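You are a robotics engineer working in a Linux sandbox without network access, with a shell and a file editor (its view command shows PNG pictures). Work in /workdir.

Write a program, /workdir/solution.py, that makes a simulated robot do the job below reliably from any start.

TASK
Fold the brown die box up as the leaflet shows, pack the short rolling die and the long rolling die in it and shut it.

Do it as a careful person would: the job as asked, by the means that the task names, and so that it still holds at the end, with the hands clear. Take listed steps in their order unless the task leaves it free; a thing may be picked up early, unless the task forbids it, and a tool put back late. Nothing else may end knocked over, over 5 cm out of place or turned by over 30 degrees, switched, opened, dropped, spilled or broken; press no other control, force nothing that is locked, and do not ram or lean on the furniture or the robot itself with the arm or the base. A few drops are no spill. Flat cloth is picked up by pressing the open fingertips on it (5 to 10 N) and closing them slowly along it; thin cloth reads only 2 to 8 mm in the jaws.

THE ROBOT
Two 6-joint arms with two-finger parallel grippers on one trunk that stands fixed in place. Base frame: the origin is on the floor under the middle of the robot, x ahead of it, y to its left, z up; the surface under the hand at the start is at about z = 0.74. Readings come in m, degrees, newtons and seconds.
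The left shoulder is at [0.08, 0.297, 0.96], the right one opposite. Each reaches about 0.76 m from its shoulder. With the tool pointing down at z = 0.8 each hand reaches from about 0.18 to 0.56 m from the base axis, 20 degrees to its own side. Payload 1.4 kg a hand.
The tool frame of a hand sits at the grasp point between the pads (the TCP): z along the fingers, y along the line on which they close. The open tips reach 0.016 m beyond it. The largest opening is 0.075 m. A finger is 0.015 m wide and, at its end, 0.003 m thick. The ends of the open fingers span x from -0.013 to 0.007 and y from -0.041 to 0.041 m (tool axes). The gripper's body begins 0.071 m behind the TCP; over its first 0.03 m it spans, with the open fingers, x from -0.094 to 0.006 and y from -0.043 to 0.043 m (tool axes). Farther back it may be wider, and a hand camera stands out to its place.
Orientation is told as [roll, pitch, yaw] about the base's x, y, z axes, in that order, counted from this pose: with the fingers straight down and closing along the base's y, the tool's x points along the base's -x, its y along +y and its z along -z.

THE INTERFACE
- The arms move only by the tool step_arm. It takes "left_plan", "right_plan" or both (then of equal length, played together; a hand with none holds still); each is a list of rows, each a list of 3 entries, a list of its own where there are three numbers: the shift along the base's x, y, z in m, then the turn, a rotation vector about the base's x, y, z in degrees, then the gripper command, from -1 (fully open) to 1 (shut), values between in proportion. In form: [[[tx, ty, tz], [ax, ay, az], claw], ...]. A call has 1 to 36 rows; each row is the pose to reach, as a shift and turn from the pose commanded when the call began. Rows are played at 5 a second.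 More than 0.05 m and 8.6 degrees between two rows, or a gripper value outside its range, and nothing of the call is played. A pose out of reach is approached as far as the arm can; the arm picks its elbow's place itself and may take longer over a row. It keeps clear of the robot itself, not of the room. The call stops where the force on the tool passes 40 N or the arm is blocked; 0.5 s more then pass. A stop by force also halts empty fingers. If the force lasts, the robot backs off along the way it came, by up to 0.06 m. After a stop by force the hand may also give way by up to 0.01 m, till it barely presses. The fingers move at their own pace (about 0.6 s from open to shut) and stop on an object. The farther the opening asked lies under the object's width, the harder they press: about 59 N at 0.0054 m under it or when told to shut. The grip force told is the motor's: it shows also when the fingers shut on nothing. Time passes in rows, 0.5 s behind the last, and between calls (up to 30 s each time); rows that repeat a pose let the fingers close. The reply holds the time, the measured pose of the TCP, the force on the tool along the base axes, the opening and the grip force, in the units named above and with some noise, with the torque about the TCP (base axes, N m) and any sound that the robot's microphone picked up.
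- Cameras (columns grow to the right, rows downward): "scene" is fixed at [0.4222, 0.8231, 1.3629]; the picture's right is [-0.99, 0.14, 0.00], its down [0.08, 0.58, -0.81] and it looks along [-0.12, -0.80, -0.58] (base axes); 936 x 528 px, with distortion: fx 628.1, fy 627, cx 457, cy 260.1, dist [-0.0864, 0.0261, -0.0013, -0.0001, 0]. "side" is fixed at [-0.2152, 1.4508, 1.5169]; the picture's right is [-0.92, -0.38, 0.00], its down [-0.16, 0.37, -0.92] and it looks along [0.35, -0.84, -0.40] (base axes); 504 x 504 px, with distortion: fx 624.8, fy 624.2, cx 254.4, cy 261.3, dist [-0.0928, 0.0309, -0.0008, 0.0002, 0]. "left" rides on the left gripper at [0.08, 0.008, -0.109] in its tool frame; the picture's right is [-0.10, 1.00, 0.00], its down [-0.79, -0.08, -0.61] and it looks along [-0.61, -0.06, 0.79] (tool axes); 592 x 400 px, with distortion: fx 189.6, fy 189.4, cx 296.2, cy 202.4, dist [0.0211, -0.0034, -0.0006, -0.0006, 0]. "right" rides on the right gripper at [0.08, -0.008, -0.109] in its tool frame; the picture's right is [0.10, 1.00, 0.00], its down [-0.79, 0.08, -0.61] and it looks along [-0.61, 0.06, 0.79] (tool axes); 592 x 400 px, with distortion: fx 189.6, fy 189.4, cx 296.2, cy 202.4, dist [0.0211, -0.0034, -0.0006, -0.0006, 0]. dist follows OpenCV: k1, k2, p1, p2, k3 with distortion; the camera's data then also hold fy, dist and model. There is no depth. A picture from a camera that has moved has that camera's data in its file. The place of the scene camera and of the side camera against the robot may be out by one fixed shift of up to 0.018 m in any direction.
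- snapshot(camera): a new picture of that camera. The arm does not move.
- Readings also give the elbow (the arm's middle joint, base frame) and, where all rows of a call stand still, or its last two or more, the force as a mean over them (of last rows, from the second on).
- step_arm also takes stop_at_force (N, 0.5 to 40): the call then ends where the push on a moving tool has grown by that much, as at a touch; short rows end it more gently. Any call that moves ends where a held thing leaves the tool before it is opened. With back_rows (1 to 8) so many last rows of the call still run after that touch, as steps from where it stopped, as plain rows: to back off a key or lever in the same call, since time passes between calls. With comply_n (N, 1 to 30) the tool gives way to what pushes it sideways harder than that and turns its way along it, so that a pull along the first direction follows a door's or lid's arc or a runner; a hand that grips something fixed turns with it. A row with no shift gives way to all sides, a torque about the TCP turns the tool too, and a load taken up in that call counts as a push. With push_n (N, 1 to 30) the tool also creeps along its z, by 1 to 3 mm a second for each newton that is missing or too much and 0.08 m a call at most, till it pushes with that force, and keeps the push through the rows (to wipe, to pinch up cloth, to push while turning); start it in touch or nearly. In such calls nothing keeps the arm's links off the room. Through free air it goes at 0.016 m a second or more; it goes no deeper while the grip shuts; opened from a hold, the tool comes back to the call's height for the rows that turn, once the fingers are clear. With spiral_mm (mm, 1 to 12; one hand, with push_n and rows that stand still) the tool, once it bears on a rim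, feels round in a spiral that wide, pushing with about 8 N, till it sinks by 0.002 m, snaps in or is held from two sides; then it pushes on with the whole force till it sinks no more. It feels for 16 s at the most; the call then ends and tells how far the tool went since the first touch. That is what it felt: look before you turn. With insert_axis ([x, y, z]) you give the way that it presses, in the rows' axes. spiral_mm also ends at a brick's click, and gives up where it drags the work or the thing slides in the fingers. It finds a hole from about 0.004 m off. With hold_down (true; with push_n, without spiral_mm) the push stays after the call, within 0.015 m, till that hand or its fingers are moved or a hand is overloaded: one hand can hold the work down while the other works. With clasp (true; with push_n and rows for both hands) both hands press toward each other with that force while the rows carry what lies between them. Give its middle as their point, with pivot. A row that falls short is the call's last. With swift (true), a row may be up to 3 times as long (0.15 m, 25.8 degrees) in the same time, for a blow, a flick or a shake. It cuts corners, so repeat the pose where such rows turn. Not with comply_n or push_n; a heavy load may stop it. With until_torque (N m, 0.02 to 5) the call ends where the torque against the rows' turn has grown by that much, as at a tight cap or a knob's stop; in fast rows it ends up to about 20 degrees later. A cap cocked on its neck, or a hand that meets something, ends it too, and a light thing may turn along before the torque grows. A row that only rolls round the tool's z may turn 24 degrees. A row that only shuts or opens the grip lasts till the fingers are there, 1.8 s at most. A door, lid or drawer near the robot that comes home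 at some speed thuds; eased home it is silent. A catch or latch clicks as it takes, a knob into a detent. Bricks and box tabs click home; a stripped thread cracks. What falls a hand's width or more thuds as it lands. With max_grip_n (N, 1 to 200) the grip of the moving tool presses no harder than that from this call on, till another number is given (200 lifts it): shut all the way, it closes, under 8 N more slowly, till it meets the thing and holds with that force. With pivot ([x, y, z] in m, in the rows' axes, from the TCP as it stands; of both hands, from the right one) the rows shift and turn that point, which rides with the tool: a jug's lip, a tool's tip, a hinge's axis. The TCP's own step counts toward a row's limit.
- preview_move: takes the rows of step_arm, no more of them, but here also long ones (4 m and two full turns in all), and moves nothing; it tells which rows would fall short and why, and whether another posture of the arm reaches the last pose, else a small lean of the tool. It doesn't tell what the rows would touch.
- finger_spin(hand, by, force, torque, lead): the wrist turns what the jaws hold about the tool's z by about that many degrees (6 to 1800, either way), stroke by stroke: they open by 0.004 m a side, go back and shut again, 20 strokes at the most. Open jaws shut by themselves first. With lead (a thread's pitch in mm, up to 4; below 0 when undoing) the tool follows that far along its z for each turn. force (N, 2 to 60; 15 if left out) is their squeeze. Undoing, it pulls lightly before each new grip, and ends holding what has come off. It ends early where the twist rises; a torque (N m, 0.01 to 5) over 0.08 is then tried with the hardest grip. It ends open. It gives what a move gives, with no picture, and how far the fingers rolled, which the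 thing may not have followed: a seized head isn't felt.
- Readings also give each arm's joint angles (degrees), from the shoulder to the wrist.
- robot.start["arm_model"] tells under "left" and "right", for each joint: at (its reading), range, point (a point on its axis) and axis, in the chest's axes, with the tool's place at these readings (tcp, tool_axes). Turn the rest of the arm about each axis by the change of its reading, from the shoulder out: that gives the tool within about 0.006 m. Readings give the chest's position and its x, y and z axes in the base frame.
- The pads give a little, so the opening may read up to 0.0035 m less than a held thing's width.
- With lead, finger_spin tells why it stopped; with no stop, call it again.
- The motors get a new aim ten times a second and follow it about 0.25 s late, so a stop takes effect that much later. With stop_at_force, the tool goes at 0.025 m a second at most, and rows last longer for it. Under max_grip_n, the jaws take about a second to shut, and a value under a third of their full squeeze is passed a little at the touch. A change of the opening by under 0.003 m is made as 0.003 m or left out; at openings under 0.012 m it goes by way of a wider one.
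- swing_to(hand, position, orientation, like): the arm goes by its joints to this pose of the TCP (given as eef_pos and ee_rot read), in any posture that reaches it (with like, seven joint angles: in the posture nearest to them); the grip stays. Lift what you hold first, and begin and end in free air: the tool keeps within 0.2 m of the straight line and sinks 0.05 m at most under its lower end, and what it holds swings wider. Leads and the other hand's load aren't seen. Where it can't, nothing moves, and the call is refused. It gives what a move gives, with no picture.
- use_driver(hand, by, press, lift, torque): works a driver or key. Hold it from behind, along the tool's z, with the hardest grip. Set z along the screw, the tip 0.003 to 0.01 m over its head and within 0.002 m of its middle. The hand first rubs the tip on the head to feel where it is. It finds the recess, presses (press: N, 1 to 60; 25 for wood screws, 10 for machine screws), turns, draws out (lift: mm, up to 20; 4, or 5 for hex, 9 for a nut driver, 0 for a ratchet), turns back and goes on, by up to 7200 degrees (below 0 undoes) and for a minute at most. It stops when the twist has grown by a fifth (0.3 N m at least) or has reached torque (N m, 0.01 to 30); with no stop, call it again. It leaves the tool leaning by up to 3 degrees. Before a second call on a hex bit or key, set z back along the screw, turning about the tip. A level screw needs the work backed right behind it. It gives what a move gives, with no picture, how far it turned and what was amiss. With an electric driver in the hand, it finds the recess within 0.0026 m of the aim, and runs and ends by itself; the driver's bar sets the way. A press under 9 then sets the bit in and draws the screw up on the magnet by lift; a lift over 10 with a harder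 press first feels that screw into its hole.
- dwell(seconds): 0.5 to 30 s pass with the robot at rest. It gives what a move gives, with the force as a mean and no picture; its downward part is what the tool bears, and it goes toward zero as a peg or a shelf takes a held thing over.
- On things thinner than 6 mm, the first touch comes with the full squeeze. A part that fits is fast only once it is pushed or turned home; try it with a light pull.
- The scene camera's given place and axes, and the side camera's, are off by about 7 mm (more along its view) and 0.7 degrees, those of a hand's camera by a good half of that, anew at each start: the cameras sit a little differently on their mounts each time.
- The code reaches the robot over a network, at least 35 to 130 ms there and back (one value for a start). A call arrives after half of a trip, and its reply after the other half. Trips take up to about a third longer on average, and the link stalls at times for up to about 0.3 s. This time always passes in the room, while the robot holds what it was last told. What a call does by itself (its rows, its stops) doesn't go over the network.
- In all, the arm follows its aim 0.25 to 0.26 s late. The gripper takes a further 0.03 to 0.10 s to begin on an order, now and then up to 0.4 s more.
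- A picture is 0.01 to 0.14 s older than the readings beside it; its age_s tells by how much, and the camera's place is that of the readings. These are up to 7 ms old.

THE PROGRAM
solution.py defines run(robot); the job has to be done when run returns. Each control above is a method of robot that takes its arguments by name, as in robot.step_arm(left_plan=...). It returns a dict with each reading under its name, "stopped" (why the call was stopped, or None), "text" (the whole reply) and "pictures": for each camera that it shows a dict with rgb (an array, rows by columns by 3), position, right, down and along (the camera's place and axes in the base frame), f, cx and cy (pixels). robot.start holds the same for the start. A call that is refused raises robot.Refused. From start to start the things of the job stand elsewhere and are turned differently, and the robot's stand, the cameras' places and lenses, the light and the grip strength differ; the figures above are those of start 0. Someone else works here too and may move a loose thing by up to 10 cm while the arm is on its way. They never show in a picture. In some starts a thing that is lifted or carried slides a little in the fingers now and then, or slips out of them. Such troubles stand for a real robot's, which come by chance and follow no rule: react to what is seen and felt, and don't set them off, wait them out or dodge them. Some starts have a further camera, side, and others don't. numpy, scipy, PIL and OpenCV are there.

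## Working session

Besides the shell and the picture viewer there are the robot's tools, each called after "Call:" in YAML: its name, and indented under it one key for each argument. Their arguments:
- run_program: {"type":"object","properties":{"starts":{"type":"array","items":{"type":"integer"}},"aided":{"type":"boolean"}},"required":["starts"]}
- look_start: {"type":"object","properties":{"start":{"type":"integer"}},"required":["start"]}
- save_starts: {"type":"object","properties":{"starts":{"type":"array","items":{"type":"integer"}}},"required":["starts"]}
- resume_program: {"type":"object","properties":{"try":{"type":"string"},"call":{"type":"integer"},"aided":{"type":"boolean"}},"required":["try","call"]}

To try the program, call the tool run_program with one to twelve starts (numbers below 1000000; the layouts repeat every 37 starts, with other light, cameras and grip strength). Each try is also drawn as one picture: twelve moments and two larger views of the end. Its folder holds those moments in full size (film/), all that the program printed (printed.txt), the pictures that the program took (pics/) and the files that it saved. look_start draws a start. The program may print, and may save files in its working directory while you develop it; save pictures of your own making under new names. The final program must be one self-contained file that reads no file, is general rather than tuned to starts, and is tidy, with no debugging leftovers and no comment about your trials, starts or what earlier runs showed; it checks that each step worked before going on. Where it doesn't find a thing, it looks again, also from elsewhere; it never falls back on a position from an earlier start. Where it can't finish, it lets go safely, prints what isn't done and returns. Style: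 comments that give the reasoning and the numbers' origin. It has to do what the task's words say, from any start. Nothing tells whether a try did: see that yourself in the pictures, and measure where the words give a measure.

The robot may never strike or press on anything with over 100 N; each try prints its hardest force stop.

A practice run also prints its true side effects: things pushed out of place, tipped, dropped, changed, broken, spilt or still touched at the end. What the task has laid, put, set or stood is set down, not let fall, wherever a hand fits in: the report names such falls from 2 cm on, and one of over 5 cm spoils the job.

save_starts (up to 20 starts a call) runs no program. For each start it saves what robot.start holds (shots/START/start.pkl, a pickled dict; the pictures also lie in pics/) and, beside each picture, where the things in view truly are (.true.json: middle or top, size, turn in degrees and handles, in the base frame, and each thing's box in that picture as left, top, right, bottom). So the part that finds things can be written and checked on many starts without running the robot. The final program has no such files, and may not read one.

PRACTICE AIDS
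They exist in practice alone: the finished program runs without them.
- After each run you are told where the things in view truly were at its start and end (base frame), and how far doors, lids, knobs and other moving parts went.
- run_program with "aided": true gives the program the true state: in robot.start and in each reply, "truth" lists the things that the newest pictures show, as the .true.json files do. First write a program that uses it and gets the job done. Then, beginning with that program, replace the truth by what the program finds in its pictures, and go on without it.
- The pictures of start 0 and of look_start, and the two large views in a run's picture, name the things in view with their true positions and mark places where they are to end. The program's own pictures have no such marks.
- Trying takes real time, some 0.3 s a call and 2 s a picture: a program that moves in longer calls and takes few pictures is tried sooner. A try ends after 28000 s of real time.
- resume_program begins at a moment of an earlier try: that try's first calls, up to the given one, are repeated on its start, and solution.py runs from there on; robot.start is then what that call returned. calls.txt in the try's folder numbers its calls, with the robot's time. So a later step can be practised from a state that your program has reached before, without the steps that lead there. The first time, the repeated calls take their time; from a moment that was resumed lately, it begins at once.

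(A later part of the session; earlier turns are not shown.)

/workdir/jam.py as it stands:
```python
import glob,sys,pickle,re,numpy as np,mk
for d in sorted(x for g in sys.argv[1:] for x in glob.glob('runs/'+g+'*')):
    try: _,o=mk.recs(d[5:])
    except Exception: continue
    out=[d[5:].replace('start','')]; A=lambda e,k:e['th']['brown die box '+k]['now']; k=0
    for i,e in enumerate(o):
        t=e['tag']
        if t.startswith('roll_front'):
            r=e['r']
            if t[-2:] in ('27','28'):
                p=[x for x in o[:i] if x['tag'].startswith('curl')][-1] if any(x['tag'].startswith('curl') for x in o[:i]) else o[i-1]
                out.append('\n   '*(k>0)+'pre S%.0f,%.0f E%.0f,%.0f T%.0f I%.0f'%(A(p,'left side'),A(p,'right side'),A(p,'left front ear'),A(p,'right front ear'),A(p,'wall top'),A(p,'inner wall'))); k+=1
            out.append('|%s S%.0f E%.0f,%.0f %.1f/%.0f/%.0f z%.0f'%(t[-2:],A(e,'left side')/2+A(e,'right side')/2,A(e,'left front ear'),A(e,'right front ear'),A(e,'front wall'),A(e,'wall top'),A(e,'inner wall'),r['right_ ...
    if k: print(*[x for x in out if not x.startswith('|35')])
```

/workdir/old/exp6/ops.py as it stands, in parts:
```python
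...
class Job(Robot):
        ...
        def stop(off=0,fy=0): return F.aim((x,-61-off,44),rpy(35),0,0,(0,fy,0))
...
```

```bash
cd /workdir && python3 jam.py 069; for d in runs/069_*; do echo $d $(grep -c lock_front $d/log.txt) $(grep -c '^!!' $d/log.txt); done; grep -h '^!!' runs/069_*/log.txt | cut -c1-150; diff -r src old/src_067
```

```text
069_145 pre S78,82 E90,90 T64 I4 |28 S81 E105,102 91.6/57/4 z3 |30 S84 E106,99 91.0/65/18 z1 |30 S90 E91,91 89.6/98/34 z3 |36 S90 E90,90 89.3/97/56 z1
069_173 pre S80,82 E92,90 T57 I-1 |28 S82 E99,97 91.2/50/-1 z3 |30 S82 E100,101 91.6/53/20 z4 |30 S89 E89,89 87.6/87/49 z3 |36 S89 E90,90 88.5/90/63 z1
069_174 pre S79,82 E88,90 T60 I-1 |28 S81 E97,94 88.4/54/-1 z3 |30 S83 E102,100 91.4/58/18 z2 |30 S91 E93,93 90.5/99/29 z4 |36 S91 E92,92 90.5/99/51 z2
069_175 pre S79,83 E89,89 T57 I-0 |28 S81 E97,94 88.9/52/-0 z3 |30 S84 E104,100 91.2/64/13 z3 |30 S91 E92,91 89.3/98/29 z4 |36 S91 E91,91 89.5/98/53 z3
069_176 pre S81,82 E90,91 T63 I-1 |28 S82 E94,92 87.0/57/-1 z2 |30 S87 E96,96 88.5/81/6 z2 |30 S91 E93,93 89.3/98/25 z4 |36 S91 E91,91 89.5/98/50 z3
069_178 pre S81,82 E91,91 T62 I-0 |28 S82 E93,92 86.6/56/0 z3 |30 S87 E96,97 89.2/79/6 z0 |30 S91 E93,93 90.5/98/28 z5 |36 S91 E92,92 90.5/98/52 z3
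069_182 pre S79,82 E88,87 T59 I4 |28 S81 E102,99 91.4/53/4 z4 |30 S84 E104,98 91.0/65/18 z0 |30 S90 E92,92 90.1/98/33 z3 |36 S90 E91,91 90.3/98/54 z2
069_184 pre S79,83 E92,93 T61 I-0 |28 S81 E97,93 88.2/55/-0 z2 |30 S83 E104,100 91.3/63/14 z0 |30 S91 E101,97 90.6/82/32 z9 |36 S90 E92,92 90.5/98/51 z2
069_5 pre S79,82 E88,91 T57 I1 |28 S81 E91,91 85.0/52/1 z2 |30 S85 E100,94 87.6/74/9 z1 |30 S90 E97,93 90.0/88/31 z9 |36 S90 E91,91 89.3/98/54 z3
069_57 pre S79,83 E87,91 T58 I-0 |28 S81 E101,98 91.2/52/-0 z5 |30 S83 E104,100 91.2/63/14 z2 |30 S91 E93,93 90.6/99/29 z5 |36 S91 E92,92 90.5/98/50 z2
069_6 pre S78,82 E88,89 T62 I-0 |28 S80 E95,91 86.2/56/-0 z3 |30 S86 E102,93 86.9/79/6 z-0 |30 S91 E99,92 87.6/92/14 z11 |36 S91 E90,90 88.7/97/55 z2
069_60 pre S80,83 E88,91 T63 I-1 |28 S82 E98,95 89.0/58/-1 z3 |30 S88 E101,96 89.0/82/5 z-1 |30 S91 E93,92 90.1/98/28 z4 |36 S91 E92,92 90.4/98/50 z2
runs/069_start145 7 0
runs/069_start173 8 0
runs/069_start174 7 0
runs/069_start175 7 0
runs/069_start176 5 0
runs/069_start178 7 0
runs/069_start182 7 0
runs/069_start184 7 0
runs/069_start5 6 0
runs/069_start57 8 0
runs/069_start6 7 0
runs/069_start60 3 0
diff -r src/70_fold.py old/src_067/70_fold.py
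202c202
<             force = 0, np.interp(curl, [60, 100], [1.5, 1.0]), -np.interp(curl, [55, 70, 90, 120, 140], [0, 5, 8, 8, 5])
---
>             force = 0, np.interp(curl, [60, 100], [2.5, 1.5]), -np.interp(curl, [55, 70, 90, 120, 140], [0, 5, 8, 8, 5])
211,213c211,212
<         # The wall is kept just short of upright, or it would push the ears' corners far in under the inner wall.
<         sweep = [behind(a, 44, np.interp(a, [60, 85], [40, 56]), np.interp(a, [20, 50], gaps),
<                         np.interp(a - low, [4, 29], [0, 4])) for a in np.linspace(low, 85, 12)]
---
>         sweep = [behind(a, 44, np.interp(a, [60, 87], [40, 56]), np.interp(a, [20, 50], gaps),
>                         np.interp(a - low, [4, 29], [0, 4])) for a in np.linspace(low, 87, 12)]
```

```bash
cd /workdir && python3 mk.py final && cp solution.py old/final_d.py && mkdir -p old/src_070 && cp src/* old/src_070/ 2>/dev/null; python3 -m py_compile solution.py && wc -l solution.py && awk 'length>120' solution.py; python3 -m pyflakes solution.py 2>&1 | head; grep -n -i -E "truth|open\(|pickle|start [0-9]|trial|debug|earlier run" solution.py
cat src/00_head.py src/10_base.py src/50_bench.py
```

```text
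1870 solution.py
python3.13: No module named pyflakes
208:    """One arm, with what is known of the gap between its readings and the truth."""
309:            trial = aim._replace(R=turn(-tip * across) @ aim.R)
310:            if test(trial):
311:                return trial
316:        return self.tipped(aim, range(-12, 13), lambda trial: self.inverse(trial, 2) is not None)
738:        trial, scores = box.but({"yaw": yaw}), np.zeros((2 * n + 1,) * 2, np.float32)
740:            mask = picture.stencil(trial).astype(np.float32)
747:            best = score, trial.but({"x": box.state["x"] + CELL * (i - n), "y": box.state["y"] + CELL * (j - n)})
770:        trial, poses = unpack(x)
771:        corners = np.vstack(trial.solids())
950:            trial = search(pictures, guesses[-1], guesses[-1].state["yaw"] + turns, reach)
951:            guesses += [trial] * (score(trial) > 1.06 * score(guesses[-1]))
956:            trials = sorted((guesses[-1].but(dict(zip(group, each))) for each in itertools.product(*ranges)), key=score)
957:            guesses += [trial for trial in trials[-len(group) ** 2:] if score(trial) > score(guesses[-1]) + 60]
"""Folds the die box from its flat blank, packs both rolling dies and shuts the lid.

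Lengths are in mm, angles in degrees, forces in N. The arms are soft and their readings are off, so the flat
blank first serves as a target to calibrate them. From then on each move is an aim for the fingertips together
with the force that they are to exert. A model of the box is laid on new pictures before and after each fold;
a step that has not worked is tried again from what is then seen.
"""
import copy
import itertools
import re
from collections import namedtuple
from functools import partial

import cv2
import numpy as np
from scipy.ndimage import map_coordinates
from scipy.optimize import least_squares
from scipy.spatial.transform import Rotation

TABLE = 740.0
SIDE = {"left": 1, "right": -1}


class Trouble(Exception):
    """A step did not work."""


def expect(condition, otherwise):
    if not condition:
        raise Trouble(otherwise)
# ------------------------------------------------------------------ geometry

def sin(a):
    return np.sin(np.radians(a))


def cos(a):
    return np.cos(np.radians(a))


def heading(v):
    return np.degrees(np.arctan2(v[1], v[0]))


def wrap(a):
    return (a + 180) % 360 - 180


def vec(*a):
    return np.array(a, float)


def apart(a, b):
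    return np.linalg.norm(a.p - b.p)


def angle_between(a, b):
    return np.linalg.norm(rotvec(b.R @ a.R.T))


def turn(rotvec):
    return Rotation.from_rotvec(rotvec, degrees=True).as_matrix()


def rot(axis, a):
    c, s = cos(a), sin(a)
    return np.array({"x": [[1, 0, 0], [0, c, -s], [0, s, c]],
                     "y": [[c, 0, s], [0, 1, 0], [-s, 0, c]],
                     "z": [[c, -s, 0], [s, c, 0], [0, 0, 1]]}[axis])


def rotvec(R):
    return Rotation.from_matrix(R).as_rotvec(degrees=True)


def rpy(roll=0, pitch=0, yaw=0):
    """Tool axes for the robot's roll, pitch and yaw (all zero: fingers down)."""
    return rot("z", yaw) @ rot("y", pitch) @ rot("x", roll) @ np.diag([-1.0, 1, -1])


# An aim for one hand: the point midway between the fingertips, the tool axes,
# the opening, and the force that the fingers are to exert there.
Aim = namedtuple("Aim", "p R gap force")
TIP = vec(-3, 0, 16)    # that point in the tool frame
OPEN = 75.0


class Pose:
    """An origin and axes in the room."""

    def __init__(self, p, R):
        self.p, self.R = p, R

    def world(self, local):
        return self.p + np.asarray(local, float) @ self.R.T

    def local(self, world):
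        return (world - self.p) @ self.R

    def at(self, point, R=np.eye(3)):
        return Pose(self.world(point), self.R @ R)

    def aim(self, point, R, gap=0.0, finger=0, force=(0, 0, 0)):
        """Put the middle (finger 0) or the pad's end of one finger (+1, -1) at a local point."""
        R = self.R @ R
        return Aim(self.world(point) - R[:, 1] * finger * gap / 2, R, gap, self.R @ force)

    def ride(self, aim, other):
        """Where the aim gets to if it is fixed to this pose and the pose moves to the other."""
        return aim._replace(p=other.world(self.local(aim.p)), R=other.R @ self.R.T @ aim.R)


class Frame(Pose):
    """A place and heading on the table; z counts from the table top."""

    def __init__(self, x, y, yaw):
        super().__init__(vec(x, y, TABLE), rot("z", yaw))
        self.yaw = yaw

    def sub(self, u, v, yaw):
        return Frame(*self.world((u, v, 0))[:2], self.yaw + yaw)

    def toward(self, other, steps):
        return [Frame(*(self.p + t * (other.p - self.p))[:2], self.yaw + t * wrap(other.yaw - self.yaw))
                for t in np.linspace(0, 1, steps)]


ROOM = Frame(0, 0, 0)


def up(aim, height):
    """The aim lifted, and without force."""
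    return aim._replace(p=aim.p + vec(0, 0, height), force=np.zeros(3))


def drawn(aim, length):
    """The aim drawn back along the fingers, and without force."""
    return aim._replace(p=aim.p - length * aim.R[:, 2], force=np.zeros(3))


def swung(aim, pivot, rotation):
    R = turn(rotation)
    return aim._replace(p=pivot + R @ (aim.p - pivot), R=R @ aim.R)


def between(a, b, t):
    return Aim(a.p + t * (b.p - a.p), turn(t * rotvec(b.R @ a.R.T)) @ a.R,
               a.gap + t * (b.gap - a.gap), a.force + t * (b.force - a.force))


# ---------------------------------------------------------------------- arms

# Link lengths as robot.start["arm_model"] gives them.
BASE, SHOULDER, UPPER, FORE, WRIST = vec(60, 300, 960), 20, 264, vec(245, 0, 60), 74
HAND = vec(44, 0, 166.3)    # TCP from the wrist centre, tool axes
TRUNK = vec(160, 855)       # x of its front and z of its top, as the pictures show them
LIMITS = np.array([[-150, -88, 16, -88, -88, -118], [150, 118, 175, 88, 88, 118]], float)
# Joint stiffness (N m / rad) and the lag that friction leaves (degrees), from
# comparing commands with readings.
STIFFNESS = vec(80, 80, 80, 10, 10, 10)
LAG = vec(0.4, 0.95, 0.65, 0.7, 0.6, 0.45)
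# What lies behind the motors, from comparing readings with pictures of the blank: play in degrees,
# flex as a share of the motors' own give, and the wrist's sag under the hand's weight.
PLAY, FLEX = 0.09, 0.13


def sag(q):
    return vec(0, 0, 0, 0.75 * sin(q[1] + q[2] + q[3]), 0, 0)


def chain(side, q):
    """Points on the six joint axes, the axes, the TCP and the tool axes."""
    p, A = BASE * [1, side, 1], np.eye(3)
    points, axes = [], []
    links = vec(0, 0, 0), vec(SHOULDER, 0, 0), vec(0, 0, UPPER), FORE, vec(WRIST, 0, 0), vec(0, 0, 0)
    for link, axis, angle in zip(links, "zyyyzx", q - vec(0, 0, 90, 0, 0, 0)):
        p = p + A @ link
        points.append(p)
        axes.append(A[:, "xyz".index(axis)])
        A = A @ rot(axis, angle)
    R = A @ rot("y", 90)
    return np.array(points), np.array(axes), p + R @ HAND, R


def joints(side, tcp, R):
    """Joint angles for a pose, elbow up; beyond the reach the elbow comes out past its limits."""
    x, z = R[:, 0], R[:, 2]
    w = tcp - R @ HAND - BASE * [1, side, 1]
    q1 = heading(w)
    out, across = rot("z", q1)[:, :2].T
    d = vec(z @ out, z[2])
    q5 = heading((np.hypot(*d), z @ across))
    d /= np.hypot(*d)
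    r, h = vec(w @ out - SHOULDER, w[2]) - WRIST * d
    fore = np.linalg.norm(FORE)
    c = np.clip((r * r + h * h - UPPER ** 2 - fore ** 2) / (2 * UPPER * fore), -1, 1)
    bend = np.degrees(np.arccos(c))
    q2 = heading((h, r)) - heading((UPPER + fore * c, fore * sin(bend)))
    q3 = bend + heading(FORE[::2])
    q4 = wrap(90 - heading(d) - q2 - q3)
    x0 = np.cross(across, d[0] * out + vec(0, 0, d[1]))
    return vec(q1, q2, q3, q4, q5, heading((x0 @ x, np.cross(x0, x) @ z)))


class Arm:
    """One arm, with what is known of the gap between its readings and the truth."""

    def __init__(self, name, start):
        self.name, self.side = name, SIDE[name]
        self.zero = np.zeros(6)     # true joint angles less the read ones
        self.shift = np.zeros(3)    # of the whole arm
        self.nudge = np.zeros(3)    # what the last close look added to that shift
        self.read(start)
        self.stay()
        self.command = self.measured()
        self.lost = False           # whether a stop has left the commanded pose in doubt
        self.base = BASE * [1, self.side, 1]
        self.rest = ROOM.aim((280, 370 * self.side, 200), rpy(0, 0, 20 * self.side), OPEN)
        self.lookout = ROOM.aim((360, 265 * self.side, 240), rpy(-28 * self.side, -5), OPEN)
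        # The camera on the hand as it is told, in tool axes; the fingertips' error in its picture; its skew.
        picture = Picture(start["pictures"][name])
        self.mount = (picture.p - self.tcp) @ self.R, self.R.T @ picture.C
        self.tip_errors, self.skew = [], np.zeros(3)

    def measured(self):
        """The pose as it is read; the opening is one that keeps hold of whatever the hand grips."""
        return Aim(self.tcp, self.R, 0 if self.grip > 3 else min(self.gap, OPEN), np.zeros(3))

    def stay(self):
        """Aim at where the hand is, without force."""
        self.drift, self.give = np.zeros(6), np.zeros(6)
        self.q_aim, self.aim = self.q, self.where()._replace(gap=self.measured().gap)

    def read(self, reading):
        self.tcp = 1000 * np.array(reading[self.name + "_eef_pos"])
        self.R = rpy(*reading[self.name + "_ee_rot"])
        self.gap, self.grip = 1000 * reading[self.name + "_finger_gap"], reading[self.name + "_gripper_force"]
        self.q = joints(self.side, self.tcp, self.R)

    def forward(self, q):
        _, _, p, R = chain(self.side, q + self.zero + sag(q))
        return p + self.shift + self.nudge + R @ TIP, R

    def renew(self):
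        """After the calibration has changed, the same joint angles mean another aim."""
        self.aim = Aim(*self.forward(self.q_aim), self.aim.gap, self.aim.force)

    def settled(self, q):
        """Read joint angles, less the play and the flex that the motors do not see."""
        return q - PLAY * self.drift - FLEX * self.give

    def where(self):
        return Aim(*self.forward(self.settled(self.q)), min(self.gap, OPEN), np.zeros(3))

    def camera(self, q):
        p, R = self.forward(q)
        R = R @ turn(self.skew)
        error = np.median(self.tip_errors, axis=0) if self.tip_errors else 0
        return p + R @ (self.mount[0] + error - TIP), R @ self.mount[1]

    def inverse(self, aim, margin=0):
        q = joints(self.side, aim.p - self.shift - self.nudge - aim.R @ TIP, aim.R)
        q = q - self.zero - sag(q)
        return q if (q > LIMITS[0] + margin).all() and (q < LIMITS[1] - margin).all() else None

    def suits(self, aim, margin=6):
        """Whether the aim is in reach with some degrees to spare, and keeps the camera, the wrist's motor
        and the gripper's body 30 mm off the trunk."""
        q = self.inverse(aim, margin)
        if q is None:
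            return False
        points, axes, tcp, R = chain(self.side, q)
        parts = vec(tcp + R @ self.mount[0], points[4] + 68 * axes[4], tcp + R @ vec(-70, 0, -86))
        return (np.linalg.norm(np.maximum(parts[:, ::2] - TRUNK, 0), axis=1) - (22, 32, 45) > 30).all()

    def lead(self, aim):
        """The pose to command: each joint is led by its friction and by the give under the wanted force."""
        q = self.inverse(aim)
        self.drift = np.clip(self.drift + (q - self.q_aim) / 0.12, -1, 1)
        self.q_aim, self.aim = q, aim
        points, axes, _, _ = chain(self.side, q + self.zero)
        self.give = np.degrees(np.cross(axes, aim.p - self.shift - points) @ aim.force / 1000 / STIFFNESS)
        p, R = chain(self.side, q + self.drift * (LAG + PLAY) + (1 + FLEX) * self.give)[2:]
        return Aim(p, R, aim.gap, aim.force)

    def compliance(self, way):
        """How far the tips give this way, in mm for each newton."""
        points, axes, _, _ = chain(self.side, self.q + self.zero)
        levers = np.cross(axes, self.aim.p - self.shift - points) @ way
        return (1 + FLEX) * (levers ** 2 / STIFFNESS).sum() / 1000

    def path(self, aims, step):
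        """Rows along straight lines through the aims, at most `step` mm apart."""
        rows, a = [], self.aim
        for b in aims:
            n = max(apart(a, b) / step, angle_between(a, b) / min(7, step),
                    np.linalg.norm(b.force - a.force) / 2, abs(b.gap - a.gap) / (3 * step), 1)
            n = int(np.ceil(n - 0.01))
            rows += [between(a, b, (i + 1) / n) for i in range(n)]
            a = b
        return rows

    def tipped(self, aim, tips, test):
        """The aim with the tool tipped outward or inward by the least of these angles that passes the test."""
        across = rot("z", heading(aim.p - self.base))[:, 1]
        for tip in sorted(tips, key=abs):
            trial = aim._replace(R=turn(-tip * across) @ aim.R)
            if test(trial):
                return trial
        raise Trouble("the %s hand does not reach %s" % (self.name, aim.p.round()))

    def reached(self, aim):
        """The wrist's zero may be 8 degrees off, which can put an aim just beyond its range."""
        return self.tipped(aim, range(-12, 13), lambda trial: self.inverse(trial, 2) is not None)

    def raised(self, aim, height):
        """The aim lifted to at least this height, with the tool tipped as far as it takes."""
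        high = up(aim, max(0, TABLE + height - aim.p[2]))
        return self.tipped(high, range(-40, 60, 4), partial(self.suits, margin=4))

    def route(self, goal, height):
        """Rows to the goal: straight up to `height`, across joint by joint, so always in reach, and straight down.
        The arm draws in early and stretches late, lest it sweep what stands on the table out there."""
        rise, fall = ([self.raised(a, h) for h in np.linspace(a.p[2] - TABLE, height, 5)] for a in (self.aim, goal))
        q0, q1 = self.inverse(rise[-1]), self.inverse(fall[-1])
        n = int(max(apart(rise[-1], fall[-1]) / 35, np.linalg.norm(q1 - q0) / 7)) + 1
        r0, r1 = (np.linalg.norm((aims[-1].p - self.base)[:2]) for aims in (rise, fall))
        early = np.clip((r0 - r1) / 200, -1, 1) * vec(-1, 1, 1, 1, 0, 0)
        across = [self.raised(Aim(*self.forward(q0 + (t + early * t * (1 - t)) * (q1 - q0)), goal.gap, None), height)
                  for t in np.arange(1, n + 1) / n]
        ends = [aims[1:] if aims[0].p[2] < TABLE + height else [] for aims in (rise, fall)]
        return self.path(ends[0] + across + ends[1][-2::-1] + [goal], 40)


class Robot:
    """The two arms behind the robot's calls."""

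    def __init__(self, link):
        self.link = link
        self.left, self.right = Arm("left", link.start), Arm("right", link.start)
        self.arms = self.left, self.right
        self.reply, self.heard = link.start, ""

    def other(self, arm):
< truncated lines 361-373 >
...    """Play the rows of one arm or of both; the shorter list rests on its last row."""
        rows = {arm: [arm.reached(aim) for aim in aims] for arm, aims in rows.items()}
        todo = [[arm.lead(rows[arm][min(i, len(rows[arm]) - 1)]) if arm in rows else arm.command for arm in self.arms]
                for i in range(max(map(len, rows.values())))]
        try:
            while todo:
                # A row may be 50 mm and 8.6 degrees long, and a call 36 rows.
                steps = [[arm.command for arm in self.arms]]
                for row in todo:
                    pairs = list(zip(steps[-1], row))
                    n = 1 + int(max(max(apart(a, b) / 49, angle_between(a, b) / 8.5) for a, b in pairs))
                    steps += [[between(a, b, k / n) for a, b in pairs] for k in range(1, n)] + [row]
                plans = {arm: poses for arm, poses in zip(self.arms, zip(*steps[1:37]))
                         if arm in rows or apart(poses[-1], arm.command) > 0.01}
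                todo = steps[1 + self.send(plans, options):]
        except Trouble:
            for arm in self.arms:
                if arm in rows or arm.lost:
                    arm.stay()
            raise

    def send(self, plans, options):
        """Gives the number of rows that are done."""
        before = [arm.measured() for arm in self.arms]
        self.call("step_arm", **options, **{
            arm.name + "_plan": [[((p - arm.command.p) / 1000).tolist(), rotvec(R @ arm.command.R.T).tolist(),
                                  float(np.clip(1 - 2 * gap / OPEN, -1, 1))] for p, R, gap, _ in poses]
            for arm, poses in plans.items()})
        stop = self.reply["stopped"] or next((key for key in self.reply if "out of reach" in key), None)
        if not stop:
            for arm, poses in plans.items():
                arm.command = poses[-1]
            return len(poses)
        # A stop sets each hand's commanded pose to where the hand was then, which is known only for one at rest.
        for arm, pose in zip(self.arms, before):
            arm.command, arm.lost = arm.measured() if arm in plans else pose, True
        # Springy card passes for a thing that is held and lost. Where a grip matters, it is checked afterward.
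        row = re.search(r"row (\d+).*left the tool", stop)
        expect(row, stop)
        return max(int(row.group(1)) - 1, 1)

    def move(self, *moves, step=25, **options):
        """moves: (arm, aim, aim, ...) for one arm or for both."""
        self.play({arm: arm.path(aims, step) for arm, *aims in moves}, **options)

    def travel(self, *moves, height=90):
        """moves: (arm, goal) for one arm or for both."""
        self.play({arm: arm.route(goal, height) for arm, goal in moves})
        for arm, _ in moves:
            # A quick move may overshoot; the next one is led from where the joints have stuck.
            arm.q_aim = arm.settled(arm.q)

    def regain(self, arm):
        """Rows count from the commanded pose, which a stop leaves unknown; a swing sets it anew."""
        position, orientation = vec(300, 370 * arm.side, TABLE + 220), [0, 0, 20 * arm.side]
        self.call("swing_to", hand=arm.name, position=(position / 1000).tolist(), orientation=orientation,
                  like=list(self.link.start[arm.name + "_joint angles"]))
        arm.stay()
        arm.command, arm.lost = arm.measured()._replace(p=position, R=rpy(*orientation)), False

    def strive(self, *moves, tries=3):
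        """moves: (arm, aim, way, least, most). The arms are soft, so each one's push along its way is raised or
        eased, between least and most newtons, until its tips are at the aim. Gives how far each falls short."""
        pushes = [(arm.aim.force - aim.force) @ way for arm, aim, way, _, _ in moves]
        for _ in range(tries):
            pushes = [np.clip(push, *move[3:]) for push, move in zip(pushes, moves)]
            self.move(*[(arm, aim._replace(force=aim.force + push * way))
                        for push, (arm, aim, way, _, _) in zip(pushes, moves)], step=6)
            short = [(aim.p - arm.where().p) @ way for arm, aim, way, _, _ in moves]
            if max(map(abs, short)) < 1.5:
                break
            pushes = [push + miss / arm.compliance(way)
                      for push, miss, (arm, _, way, _, _) in zip(pushes, short, moves)]
        return short

    def wait(self, seconds):
        self.call("dwell", seconds=seconds)
# ------------------------------------------------------- looking and holding

# Where both hands reach all round the box: its lid points to the left, its front wall to the right hand.
BENCH = Frame(390, 0, 90)
ASTRAY = 25     # so far the box may be from where it was thought to be without a new approach


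def spoke(side, angle):
    """The way that a panel points if it lay flat toward this side and is raised by the angle."""
    return vec(0, side * cos(angle), sin(angle))


class Handling(Robot):
    """Keeps track of the box, and holds and carries it."""

    def __init__(self, link):
        super().__init__(link)
        self.box = None
        self.noted = set()      # the creases that may have been folded by now
        self.holder = None      # the arm that keeps the box in place
        self.load = None        # the arm that carries a die, and the aim at which it took it

    @property
    def bench(self):
        """The box's frame, turned by quarter turns so that x points ahead and y to the left."""
        frame = self.box.frame
        return frame.sub(0, 0, -90 * round(frame.yaw / 90))

    def angle(self, crease):
        return self.box.state[crease]

    def note(self, changes):
        self.box = self.box.but(changes)
        self.noted.update(changes)

    def look(self, *arms, bent=()):
        """Bring the box's place and the creases in `bent` up to date; gives how far the place was off.
        If it is not clear from where the hands are, the free ones go where they see all of it."""
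        off = self.locate(arms, bent, loose=self.holder is None)
        if off is None:
            places = [(arm, arm.aim) for arm in self.arms if arm is not self.holder]
            self.travel(*[(arm, arm.lookout._replace(gap=aim.gap)) for arm, aim in places], height=self.overhead())
            off = self.locate([arm for arm, _ in places], bent, loose=True)
            expect(off is not None, "the box is not seen clearly")
            if off < ASTRAY:
                self.travel(*places, height=self.overhead())
        return off

    def locate(self, arms, bent, loose):
        """One look; gives None if it is unclear. Creases that hang on each other are given together, as a tuple."""
        pictures = [self.eyes.take(arm) for arm in (*arms, None)]
        groups, before = [(group,) if isinstance(group, str) else group for group in bent], self.box.frame
        free = {"x": 6, "y": 6, "yaw": 2, **{name: 10 for group in groups for name in group}}

        def score(box):
            return sum(picture.score(box) for picture in pictures)

        def refine(box, reaches=(12, 8, 5, 3, 2, 2)):
            own = [copy.copy(picture) for picture in pictures]
            return fit(own, box, {**{name: 1.5 for name in box.state}, **free}, (1.5, 0.25), reaches), own

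        # Fitting edges only finds what is within some 10 mm. Anything further off has to show in the areas,
        # by more cells than blur and shade account for. The guess that then explains the most edges wins.
        guesses = [self.box]
        for reach, turns in [(130, np.arange(-45, 46, 5)), (25, np.arange(-4, 5, 2))] * loose:
            trial = search(pictures, guesses[-1], guesses[-1].state["yaw"] + turns, reach)
            guesses += [trial] * (score(trial) > 1.06 * score(guesses[-1]))
        for group in groups:
            # Card in front of card does not show, so an untouched panel is only sought near flat. And seen
            # edge-on, two creases can stand in for each other, so the runners-up are fitted too.
            ranges = [range(0, 111 if name in self.noted else 21, 10) for name in group]
            trials = sorted((guesses[-1].but(dict(zip(group, each))) for each in itertools.product(*ranges)), key=score)
            guesses += [trial for trial in trials[-len(group) ** 2:] if score(trial) > score(guesses[-1]) + 60]
        fits = [refine(self.box, (5, 3, 2, 2)), *map(refine, guesses)]
        result, corrected = max((pair for pair in fits if pair[0].points >= fits[0][0].points),
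                                key=lambda pair: pair[0].points - 2 * pair[0].strays)
        if result.points < 80 or result.strays > 0.4 * result.points:
            return None
        self.note({name: result.thing.state[name] for name in free})
        for picture, true in zip(pictures[:-1], corrected):
            picture.arm.nudge = displacement((picture.p, picture.C), (true.p, true.C))[:3]
            picture.arm.renew()
        return apart(self.box.frame, before) + 2 * abs(wrap(self.box.state["yaw"] - before.yaw))

    def approach(self, goals, height=90, bent=()):
        """Bring hands near the box and look; if it is no longer where it was, follow it.
        goals: a function that gives (arm, aim) pairs for the box as it then stands."""
        for _ in range(3):
            moves = goals()
            self.travel(*moves, height=height)
            if self.look(*[arm for arm, _ in moves], bent=bent) < ASTRAY:
                return
        raise Trouble("the box does not stay in its place")

    def look_round(self, bent):
        """Look from the front and from behind: a panel that is edge-on to one camera shows its face to the other."""
        self.approach(lambda: [(arm, arm.lookout) for arm in self.arms], height=max(150, self.overhead()), bent=bent)

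    def overhead(self):
        """A height at which the fingertips pass over the box, or over the dies if it is flat."""
        return max(90, np.vstack(self.box.solids())[:, 2].max() - TABLE + 40) if self.box else 200

    def withdraw(self, *arms):
        away = [(arm, arm.rest) for arm in arms if apart(arm.aim, arm.rest) > 20]
        if away:
            self.travel(*away, height=self.overhead())

    def pressing(self, x, y, R, force=20):
        """Shut fingertips on the card. 20 N give it 7 N of friction on the table; much more would bend a leaning
        wrist so far that the robot takes the arm for blocked."""
        return self.bench.aim((x, y, CARD), R, force=(0, 0, -force))

    def press(self, arm, aim):
        self.move((arm, up(aim, max(10, arm.aim.p[2] - aim.p[2])), up(aim, 10), up(aim, 0), aim), step=12)
        self.holder = arm

    def release(self):
        """The hand that holds the box lets go and rises clear of the walls."""
        arm, self.holder = self.holder, None
        if arm is not None and arm.gap < 1:
            self.move((arm, up(arm.aim, 0), up(arm.aim, 8), drawn(arm.aim, 100)), step=15)
        elif arm is not None:
            loose = up(arm.aim, 0)._replace(gap=30)
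            self.move((arm, up(arm.aim, 0), loose, loose, up(drawn(loose, 50), 10)), step=10)

    def clamp(self, arm, *aims, thick=CARD, step=12):
        """Go through the aims and shut the fingers on card at the last. The pads give about 1 mm."""
        shut = aims[-1]._replace(gap=0)
        self.move((arm, *aims, shut, shut), step=step)
        self.check_grip(arm, thick)

    @staticmethod
    def check_grip(arm, thick=CARD):
        expect(thick - 2.2 < arm.gap < thick + 2, "the %s hand holds %.1f mm, not %.0f" % (arm.name, arm.gap, thick))

    def clamp_side(self, arm):
        """Take the side that ends up far from the robot, leaning the tool the way that the arm reaches."""
        def at(depth):
            return self.box.grip("right side", (10 * arm.side, -HALF_V - WALL + depth, 0),
                                 90 + 25 * arm.side, -arm.side, 40)

        self.approach(lambda: [(arm, arm.raised(up(at(26), 72), 0))])
        self.clamp(arm, up(at(26), 45), at(26))
        self.holder = arm

    def clamp_front(self):
        """The right hand takes the locked front wall, which is stiff enough to steer the whole box by."""
        def at(depth):
            return self.box.grip("front", (-HALF_U - WALL + depth, 5, 3.4), -18, 1, 35)

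        if self.holder is not self.right:
            self.approach(lambda: [(self.right, at(-35))], height=self.overhead())
            self.clamp(self.right, at(-20), at(32), thick=9.8, step=10)
            self.move((self.right, self.right.aim._replace(force=vec(0, 0, -6))))
            self.release()
            self.holder = self.right
            self.withdraw(self.left)

    def carry(self, goal):
        """The hand that has the box clamped takes it there, just off the table."""
        arm, start, gap = self.holder, self.box.frame, self.holder.gap
        if apart(start, goal) < 8 and abs(wrap(goal.yaw - start.yaw)) < 3:
            return
        self.move((arm, *[up(start.ride(arm.aim, frame), 2) for frame in start.toward(goal, 12)],
                   start.ride(arm.aim, goal)), step=12)
        self.box = self.box.at(goal)
        expect(abs(arm.gap - gap) < 1.2, "the box has slipped from the fingers")

    def lay(self, arm, aim):
        """Set down the die in this hand. A hard grip springs wide open, so it is eased first."""
        loose = aim._replace(gap=Die.WIDTH + 5)
        self.move((arm, up(aim, 6), aim), step=8)
        self.move((arm, aim), max_grip_n=6)
        self.move((arm, loose, loose, up(loose, 20), up(loose, 70)), step=8)
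        self.move((arm, arm.aim), max_grip_n=200)
        self.load = None

    def back_off(self):
        """Let go of everything and bring the hands to rest, from wherever a failed step has left them."""
        def free(arm):
            if self.load and self.load[0] is arm and abs(arm.gap - Die.WIDTH) < 5:
                self.travel((arm, up(self.load[1], 30)), height=self.overhead())
                self.lay(*self.load)
            elif arm is self.holder:
                self.release()
            else:
                loose = up(arm.aim, 0)._replace(gap=min(arm.gap + 20, OPEN) if arm.gap > 1 else 0)
                self.move((arm, loose, loose), step=12)
                if arm.inverse(drawn(loose, 50)) is not None:
                    self.move((arm, drawn(loose, 50)), step=12)

        def rise(arm):
            self.travel((arm, arm.raised(arm.aim, self.overhead())), height=self.overhead())

        def rest(arm):
            if arm.lost:
                self.regain(arm)
            self.withdraw(arm)
            self.move((arm, arm.aim), max_grip_n=200)

        for arm in sorted(self.arms, key=lambda arm: arm is self.holder):
            for part in free, rise, rest:
                try:
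                    part(arm)
                except Trouble as trouble:
                    print("While backing off:", trouble)
        self.holder = self.load = None
```

Call:
run_program:
  starts: [185,186,187,188,189,190,191,192,193,194,195,196]

```text
start 185: the program ran to its end; ended at 1022 s after 420 calls; force stops 0; side effects: none; picture: runs/070_start185/film.png
truly, at the start (base frame, m): brown die box middle [0.365, 0.113, 0.741], turned -54.0 degrees; short rolling die middle [0.38, 0.362, 0.748], turned 167.0 degrees; brown die box inside top [0.366, 0.114, 0.743], turned -54.0 degrees; long rolling die middle [0.387, -0.211, 0.748], turned 27.0 degrees; brown die box inner wall middle [0.249, 0.029, 0.741], turned to -0.0 degrees (shut 90.0, open 0.0); brown die box wall top middle [0.273, 0.047, 0.741], turned to -0.0 degrees (shut 90.0, open 0.0); brown die box right front ear middle [0.358, -0.019, 0.741], turned to -0.0 degrees (shut 90.0, open 0.0); brown die box front wall middle [0.297, 0.064, 0.741], turned to -0.0 degrees (shut 90.0, open 0.0); brown die box left side middle [0.305, 0.197, 0.741], turned to -0.0 degrees (shut 90.0, open 0.0); brown die box left back ear middle [0.372, 0.245, 0.741], turned to 0.0 degrees (shut 90.0, open 0.0); brown die box right side middle [0.425, 0.029, 0.741], turned to -0.0 degrees (shut 90.0, open 0.0); brown die box left front ear middle [0.238, 0.148, 0.741], turned to -0.0 degrees (shut 90.0, open 0.0); brown die box left lid wing middle [0.445, 0.283, 0.741], turned to 0.0 degrees (shut 90.0, open 0.0); brown die box back wall middle [0.432, 0.162, 0.741], turned to -0.0 degrees (shut 90.0, open 0.0); brown die box lid middle [0.496, 0.207, 0.741], turned to -0.0 degrees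 (shut 90.0, open 0.0); brown die box right back ear middle [0.492, 0.078, 0.741], turned to 0.0 degrees (shut 90.0, open 0.0)
truly, at the end (base frame, m): brown die box middle [0.38, -0.009, 0.741], turned 1.0 degrees; short rolling die middle [0.4, 0.019, 0.751], turned 179.0 degrees; brown die box inside top [0.38, -0.007, 0.743], turned 1.0 degrees; long rolling die middle [0.393, -0.024, 0.751], turned 1.0 degrees; brown die box wall top middle [0.381, -0.063, 0.795], turned to 81.8 degrees (shut 90.0, open 0.0); brown die box left front ear middle [0.334, -0.063, 0.768], turned to 89.6 degrees (shut 90.0, open 0.0); brown die box front wall middle [0.381, -0.066, 0.768], turned to 89.5 degrees (shut 90.0, open 0.0); brown die box inner wall middle [0.381, -0.059, 0.769], turned to 97.4 degrees (shut 90.0, open 0.0); brown die box left back ear middle [0.332, 0.043, 0.768], turned to 89.5 degrees (shut 90.0, open 0.0); brown die box lid flap middle [0.381, -0.054, 0.77], turned to 86.2 degrees (shut 90.0, open 0.0); brown die box back wall middle [0.379, 0.049, 0.768], turned to 87.7 degrees (shut 90.0, open 0.0); brown die box right front ear middle [0.429, -0.062, 0.768], turned to 89.6 degrees (shut 90.0, open 0.0); brown die box right back ear middle [0.427, 0.045, 0.768], turned to 89.5 degrees (shut 90.0, open 0.0); brown die box left side middle [0.304, -0.011, 0.768], turned to 89.6 degrees (shut 90.0, open 0.0); brown die box left lid wing middle [0.308, -0.006, 0.774], turned to 89.7 degrees (shut 90.0, open 0.0); brown die box lid middle [0.38, -0.002, 0.793], turned to 93.6 degrees (shut 90.0, open 0.0)
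truly, parts that move: brown die box inner wall turns from 90 (shut) to 0 (open) degrees: -0 at the start, -3.4 to 111 on the way, 97.4 at the end; brown die box wall top turns from 90 (shut) to 0 (open) degrees: -0 at the start, -0 to 107.1 on the way, 81.8 at the end; brown die box right front ear turns from 90 (shut) to 0 (open) degrees: -0 at the start, -8.3 to 152.3 on the way, 89.6 at the end; brown die box front wall turns from 90 (shut) to 0 (open) degrees: -0 at the start, -0 to 90.5 on the way, 89.5 at the end; brown die box left side turns from 90 (shut) to 0 (open) degrees: -0 at the start, -0 to 140 on the way, 89.6 at the end; brown die box left back ear turns from 90 (shut) to 0 (open) degrees: 0 at the start, -11.1 to 154.2 on the way, 89.5 at the end; brown die box right side turns from 90 (shut) to 0 (open) degrees: -0 at the start, -0 to 138.7 on the way, 89.6 at the end; brown die box left front ear turns from 90 (shut) to 0 (open) degrees: -0 at the start, -11.1 to 153 on the way, 89.6 at the end
The box is folded, packed and shut.

start 186: the program ran to its end; ended at 936 s after 387 calls; force stops 0; side effects: none; picture: runs/070_start186/film.png
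truly, at the start (base frame, m): brown die box middle [0.426, 0.063, 0.741], turned -83.0 degrees; short rolling die middle [0.319, 0.271, 0.748], turned -156.0 degrees; brown die box inside top [0.428, 0.063, 0.743], turned -83.0 degrees; long rolling die middle [0.503, -0.161, 0.748], turned -57.0 degrees; brown die box left front ear middle [0.332, 0.155, 0.741], turned to -0.0 degrees (shut 90.0, open 0.0); brown die box left side middle [0.414, 0.165, 0.741], turned to -0.0 degrees (shut 90.0, open 0.0); brown die box wall top middle [0.314, 0.049, 0.741], turned to -0.0 degrees (shut 90.0, open 0.0); brown die box inner wall middle [0.285, 0.045, 0.741], turned to -0.0 degrees (shut 90.0, open 0.0); brown die box front wall middle [0.344, 0.053, 0.741], turned to -0.0 degrees (shut 90.0, open 0.0); brown die box left back ear middle [0.496, 0.175, 0.741], turned to 0.0 degrees (shut 90.0, open 0.0); brown die box right front ear middle [0.357, -0.05, 0.741], turned to -0.0 degrees (shut 90.0, open 0.0); brown die box back wall middle [0.509, 0.073, 0.741], turned to -0.0 degrees (shut 90.0, open 0.0); brown die box right side middle [0.439, -0.04, 0.741], turned to -0.0 degrees (shut 90.0, open 0.0); brown die box left lid wing middle [0.578, 0.173, 0.741], turned to 0.0 degrees (shut 90.0, open 0.0); brown die box right back ear middle [0.521, -0.029, 0.741], turned to 0.0 degrees (shut 90.0, open 0.0); brown die box lid middle [0.586, 0.082, 0.741], turned to -0.0 degrees (shut 90.0, open 0.0)
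truly, at the end (base frame, m): brown die box middle [0.383, -0.001, 0.741], turned 1.0 degrees; short rolling die middle [0.403, 0.028, 0.751], turned 177.0 degrees; brown die box inside top [0.383, 0.001, 0.743], turned 1.0 degrees; long rolling die middle [0.395, -0.017, 0.751], turned 1.0 degrees; brown die box wall top middle [0.384, -0.055, 0.795], turned to 79.3 degrees (shut 90.0, open 0.0); brown die box left front ear middle [0.337, -0.055, 0.768], turned to 89.6 degrees (shut 90.0, open 0.0); brown die box left back ear middle [0.335, 0.051, 0.768], turned to 89.5 degrees (shut 90.0, open 0.0); brown die box front wall middle [0.384, -0.058, 0.768], turned to 89.6 degrees (shut 90.0, open 0.0); brown die box back wall middle [0.382, 0.056, 0.768], turned to 87.7 degrees (shut 90.0, open 0.0); brown die box inner wall middle [0.384, -0.051, 0.769], turned to 99.8 degrees (shut 90.0, open 0.0); brown die box lid flap middle [0.384, -0.046, 0.77], turned to 86.3 degrees (shut 90.0, open 0.0); brown die box right front ear middle [0.431, -0.054, 0.768], turned to 89.6 degrees (shut 90.0, open 0.0); brown die box right back ear middle [0.429, 0.053, 0.768], turned to 89.5 degrees (shut 90.0, open 0.0); brown die box left side middle [0.306, -0.003, 0.768], turned to 89.6 degrees (shut 90.0, open 0.0); brown die box left lid wing middle [0.311, 0.002, 0.774], turned to 89.7 degrees (shut 90.0, open 0.0); brown die box lid middle [0.383, 0.006, 0.793], turned to 93.5 degrees (shut 90.0, open 0.0)
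truly, parts that move: brown die box left front ear turns from 90 (shut) to 0 (open) degrees: -0 at the start, -8.3 to 152.2 on the way, 89.6 at the end; brown die box left side turns from 90 (shut) to 0 (open) degrees: -0 at the start, -0 to 138.7 on the way, 89.6 at the end; brown die box wall top turns from 90 (shut) to 0 (open) degrees: -0 at the start, -0 to 96.1 on the way, 79.3 at the end; brown die box inner wall turns from 90 (shut) to 0 (open) degrees: -0 at the start, -5.9 to 111.4 on the way, 99.8 at the end; brown die box front wall turns from 90 (shut) to 0 (open) degrees: -0 at the start, -0 to 90.4 on the way, 89.6 at the end; brown die box left back ear turns from 90 (shut) to 0 (open) degrees: 0 at the start, -8.3 to 149.4 on the way, 89.5 at the end; brown die box right front ear turns from 90 (shut) to 0 (open) degrees: -0 at the start, -9.4 to 150 on the way, 89.6 at the end; brown die box back wall turns from 90 (shut) to 0 (open) degrees: -0 at the start, -0.5 to 90.5 on the way, 87.7 at the end
The box is folded, packed and shut.

start 187: the program ran to its end; ended at 966 s after 410 calls; force stops 0; side effects: none; picture: runs/070_start187/film.png
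truly, at the start (base frame, m): brown die box middle [0.383, -0.035, 0.741], turned -72.0 degrees; short rolling die middle [0.318, 0.147, 0.748], turned 87.0 degrees; brown die box inside top [0.384, -0.034, 0.743], turned -72.0 degrees; long rolling die middle [0.467, -0.251, 0.748], turned 87.0 degrees; brown die box left side middle [0.351, 0.063, 0.741], turned to -0.0 degrees (shut 90.0, open 0.0); brown die box left front ear middle [0.273, 0.038, 0.741], turned to -0.0 degrees (shut 90.0, open 0.0); brown die box left back ear middle [0.43, 0.089, 0.741], turned to 0.0 degrees (shut 90.0, open 0.0); brown die box front wall middle [0.303, -0.06, 0.741], turned to -0.0 degrees (shut 90.0, open 0.0); brown die box back wall middle [0.462, -0.009, 0.741], turned to -0.0 degrees (shut 90.0, open 0.0); brown die box wall top middle [0.275, -0.069, 0.741], turned to -0.0 degrees (shut 90.0, open 0.0); brown die box left lid wing middle [0.511, 0.102, 0.741], turned to 0.0 degrees (shut 90.0, open 0.0); brown die box inner wall middle [0.247, -0.078, 0.741], turned to -0.0 degrees (shut 90.0, open 0.0); brown die box lid middle [0.536, 0.015, 0.741], turned to -0.0 degrees (shut 90.0, open 0.0); brown die box right side middle [0.414, -0.133, 0.741], turned to -0.0 degrees (shut 90.0, open 0.0); brown die box right front ear middle [0.336, -0.158, 0.741], turned to -0.0 degrees (shut 90.0, open 0.0); brown die box right back ear middle [0.493, -0.108, 0.741], turned to 0.0 degrees (shut 90.0, open 0.0)
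truly, at the end (base frame, m): brown die box middle [0.383, -0.006, 0.741], turned 1.0 degrees; short rolling die middle [0.406, 0.019, 0.751], turned 179.0 degrees; brown die box inside top [0.383, -0.005, 0.743], turned 1.0 degrees; long rolling die middle [0.394, -0.023, 0.751], turned 2.0 degrees; brown die box wall top middle [0.384, -0.06, 0.795], turned to 79.4 degrees (shut 90.0, open 0.0); brown die box left front ear middle [0.336, -0.061, 0.768], turned to 89.6 degrees (shut 90.0, open 0.0); brown die box left back ear middle [0.335, 0.046, 0.768], turned to 89.4 degrees (shut 90.0, open 0.0); brown die box front wall middle [0.384, -0.063, 0.768], turned to 89.6 degrees (shut 90.0, open 0.0); brown die box inner wall middle [0.384, -0.056, 0.769], turned to 99.7 degrees (shut 90.0, open 0.0); brown die box back wall middle [0.382, 0.051, 0.768], turned to 87.6 degrees (shut 90.0, open 0.0); brown die box lid flap middle [0.384, -0.052, 0.773], turned to 87.6 degrees (shut 90.0, open 0.0); brown die box right front ear middle [0.431, -0.059, 0.768], turned to 89.6 degrees (shut 90.0, open 0.0); brown die box right back ear middle [0.429, 0.048, 0.768], turned to 89.4 degrees (shut 90.0, open 0.0); brown die box left side middle [0.306, -0.008, 0.768], turned to 89.3 degrees (shut 90.0, open 0.0); brown die box left lid wing middle [0.311, -0.003, 0.776], turned to 89.5 degrees (shut 90.0, open 0.0); brown die box lid middle [0.383, 0.001, 0.795], turned to 92.1 degrees (shut 90.0, open 0.0)
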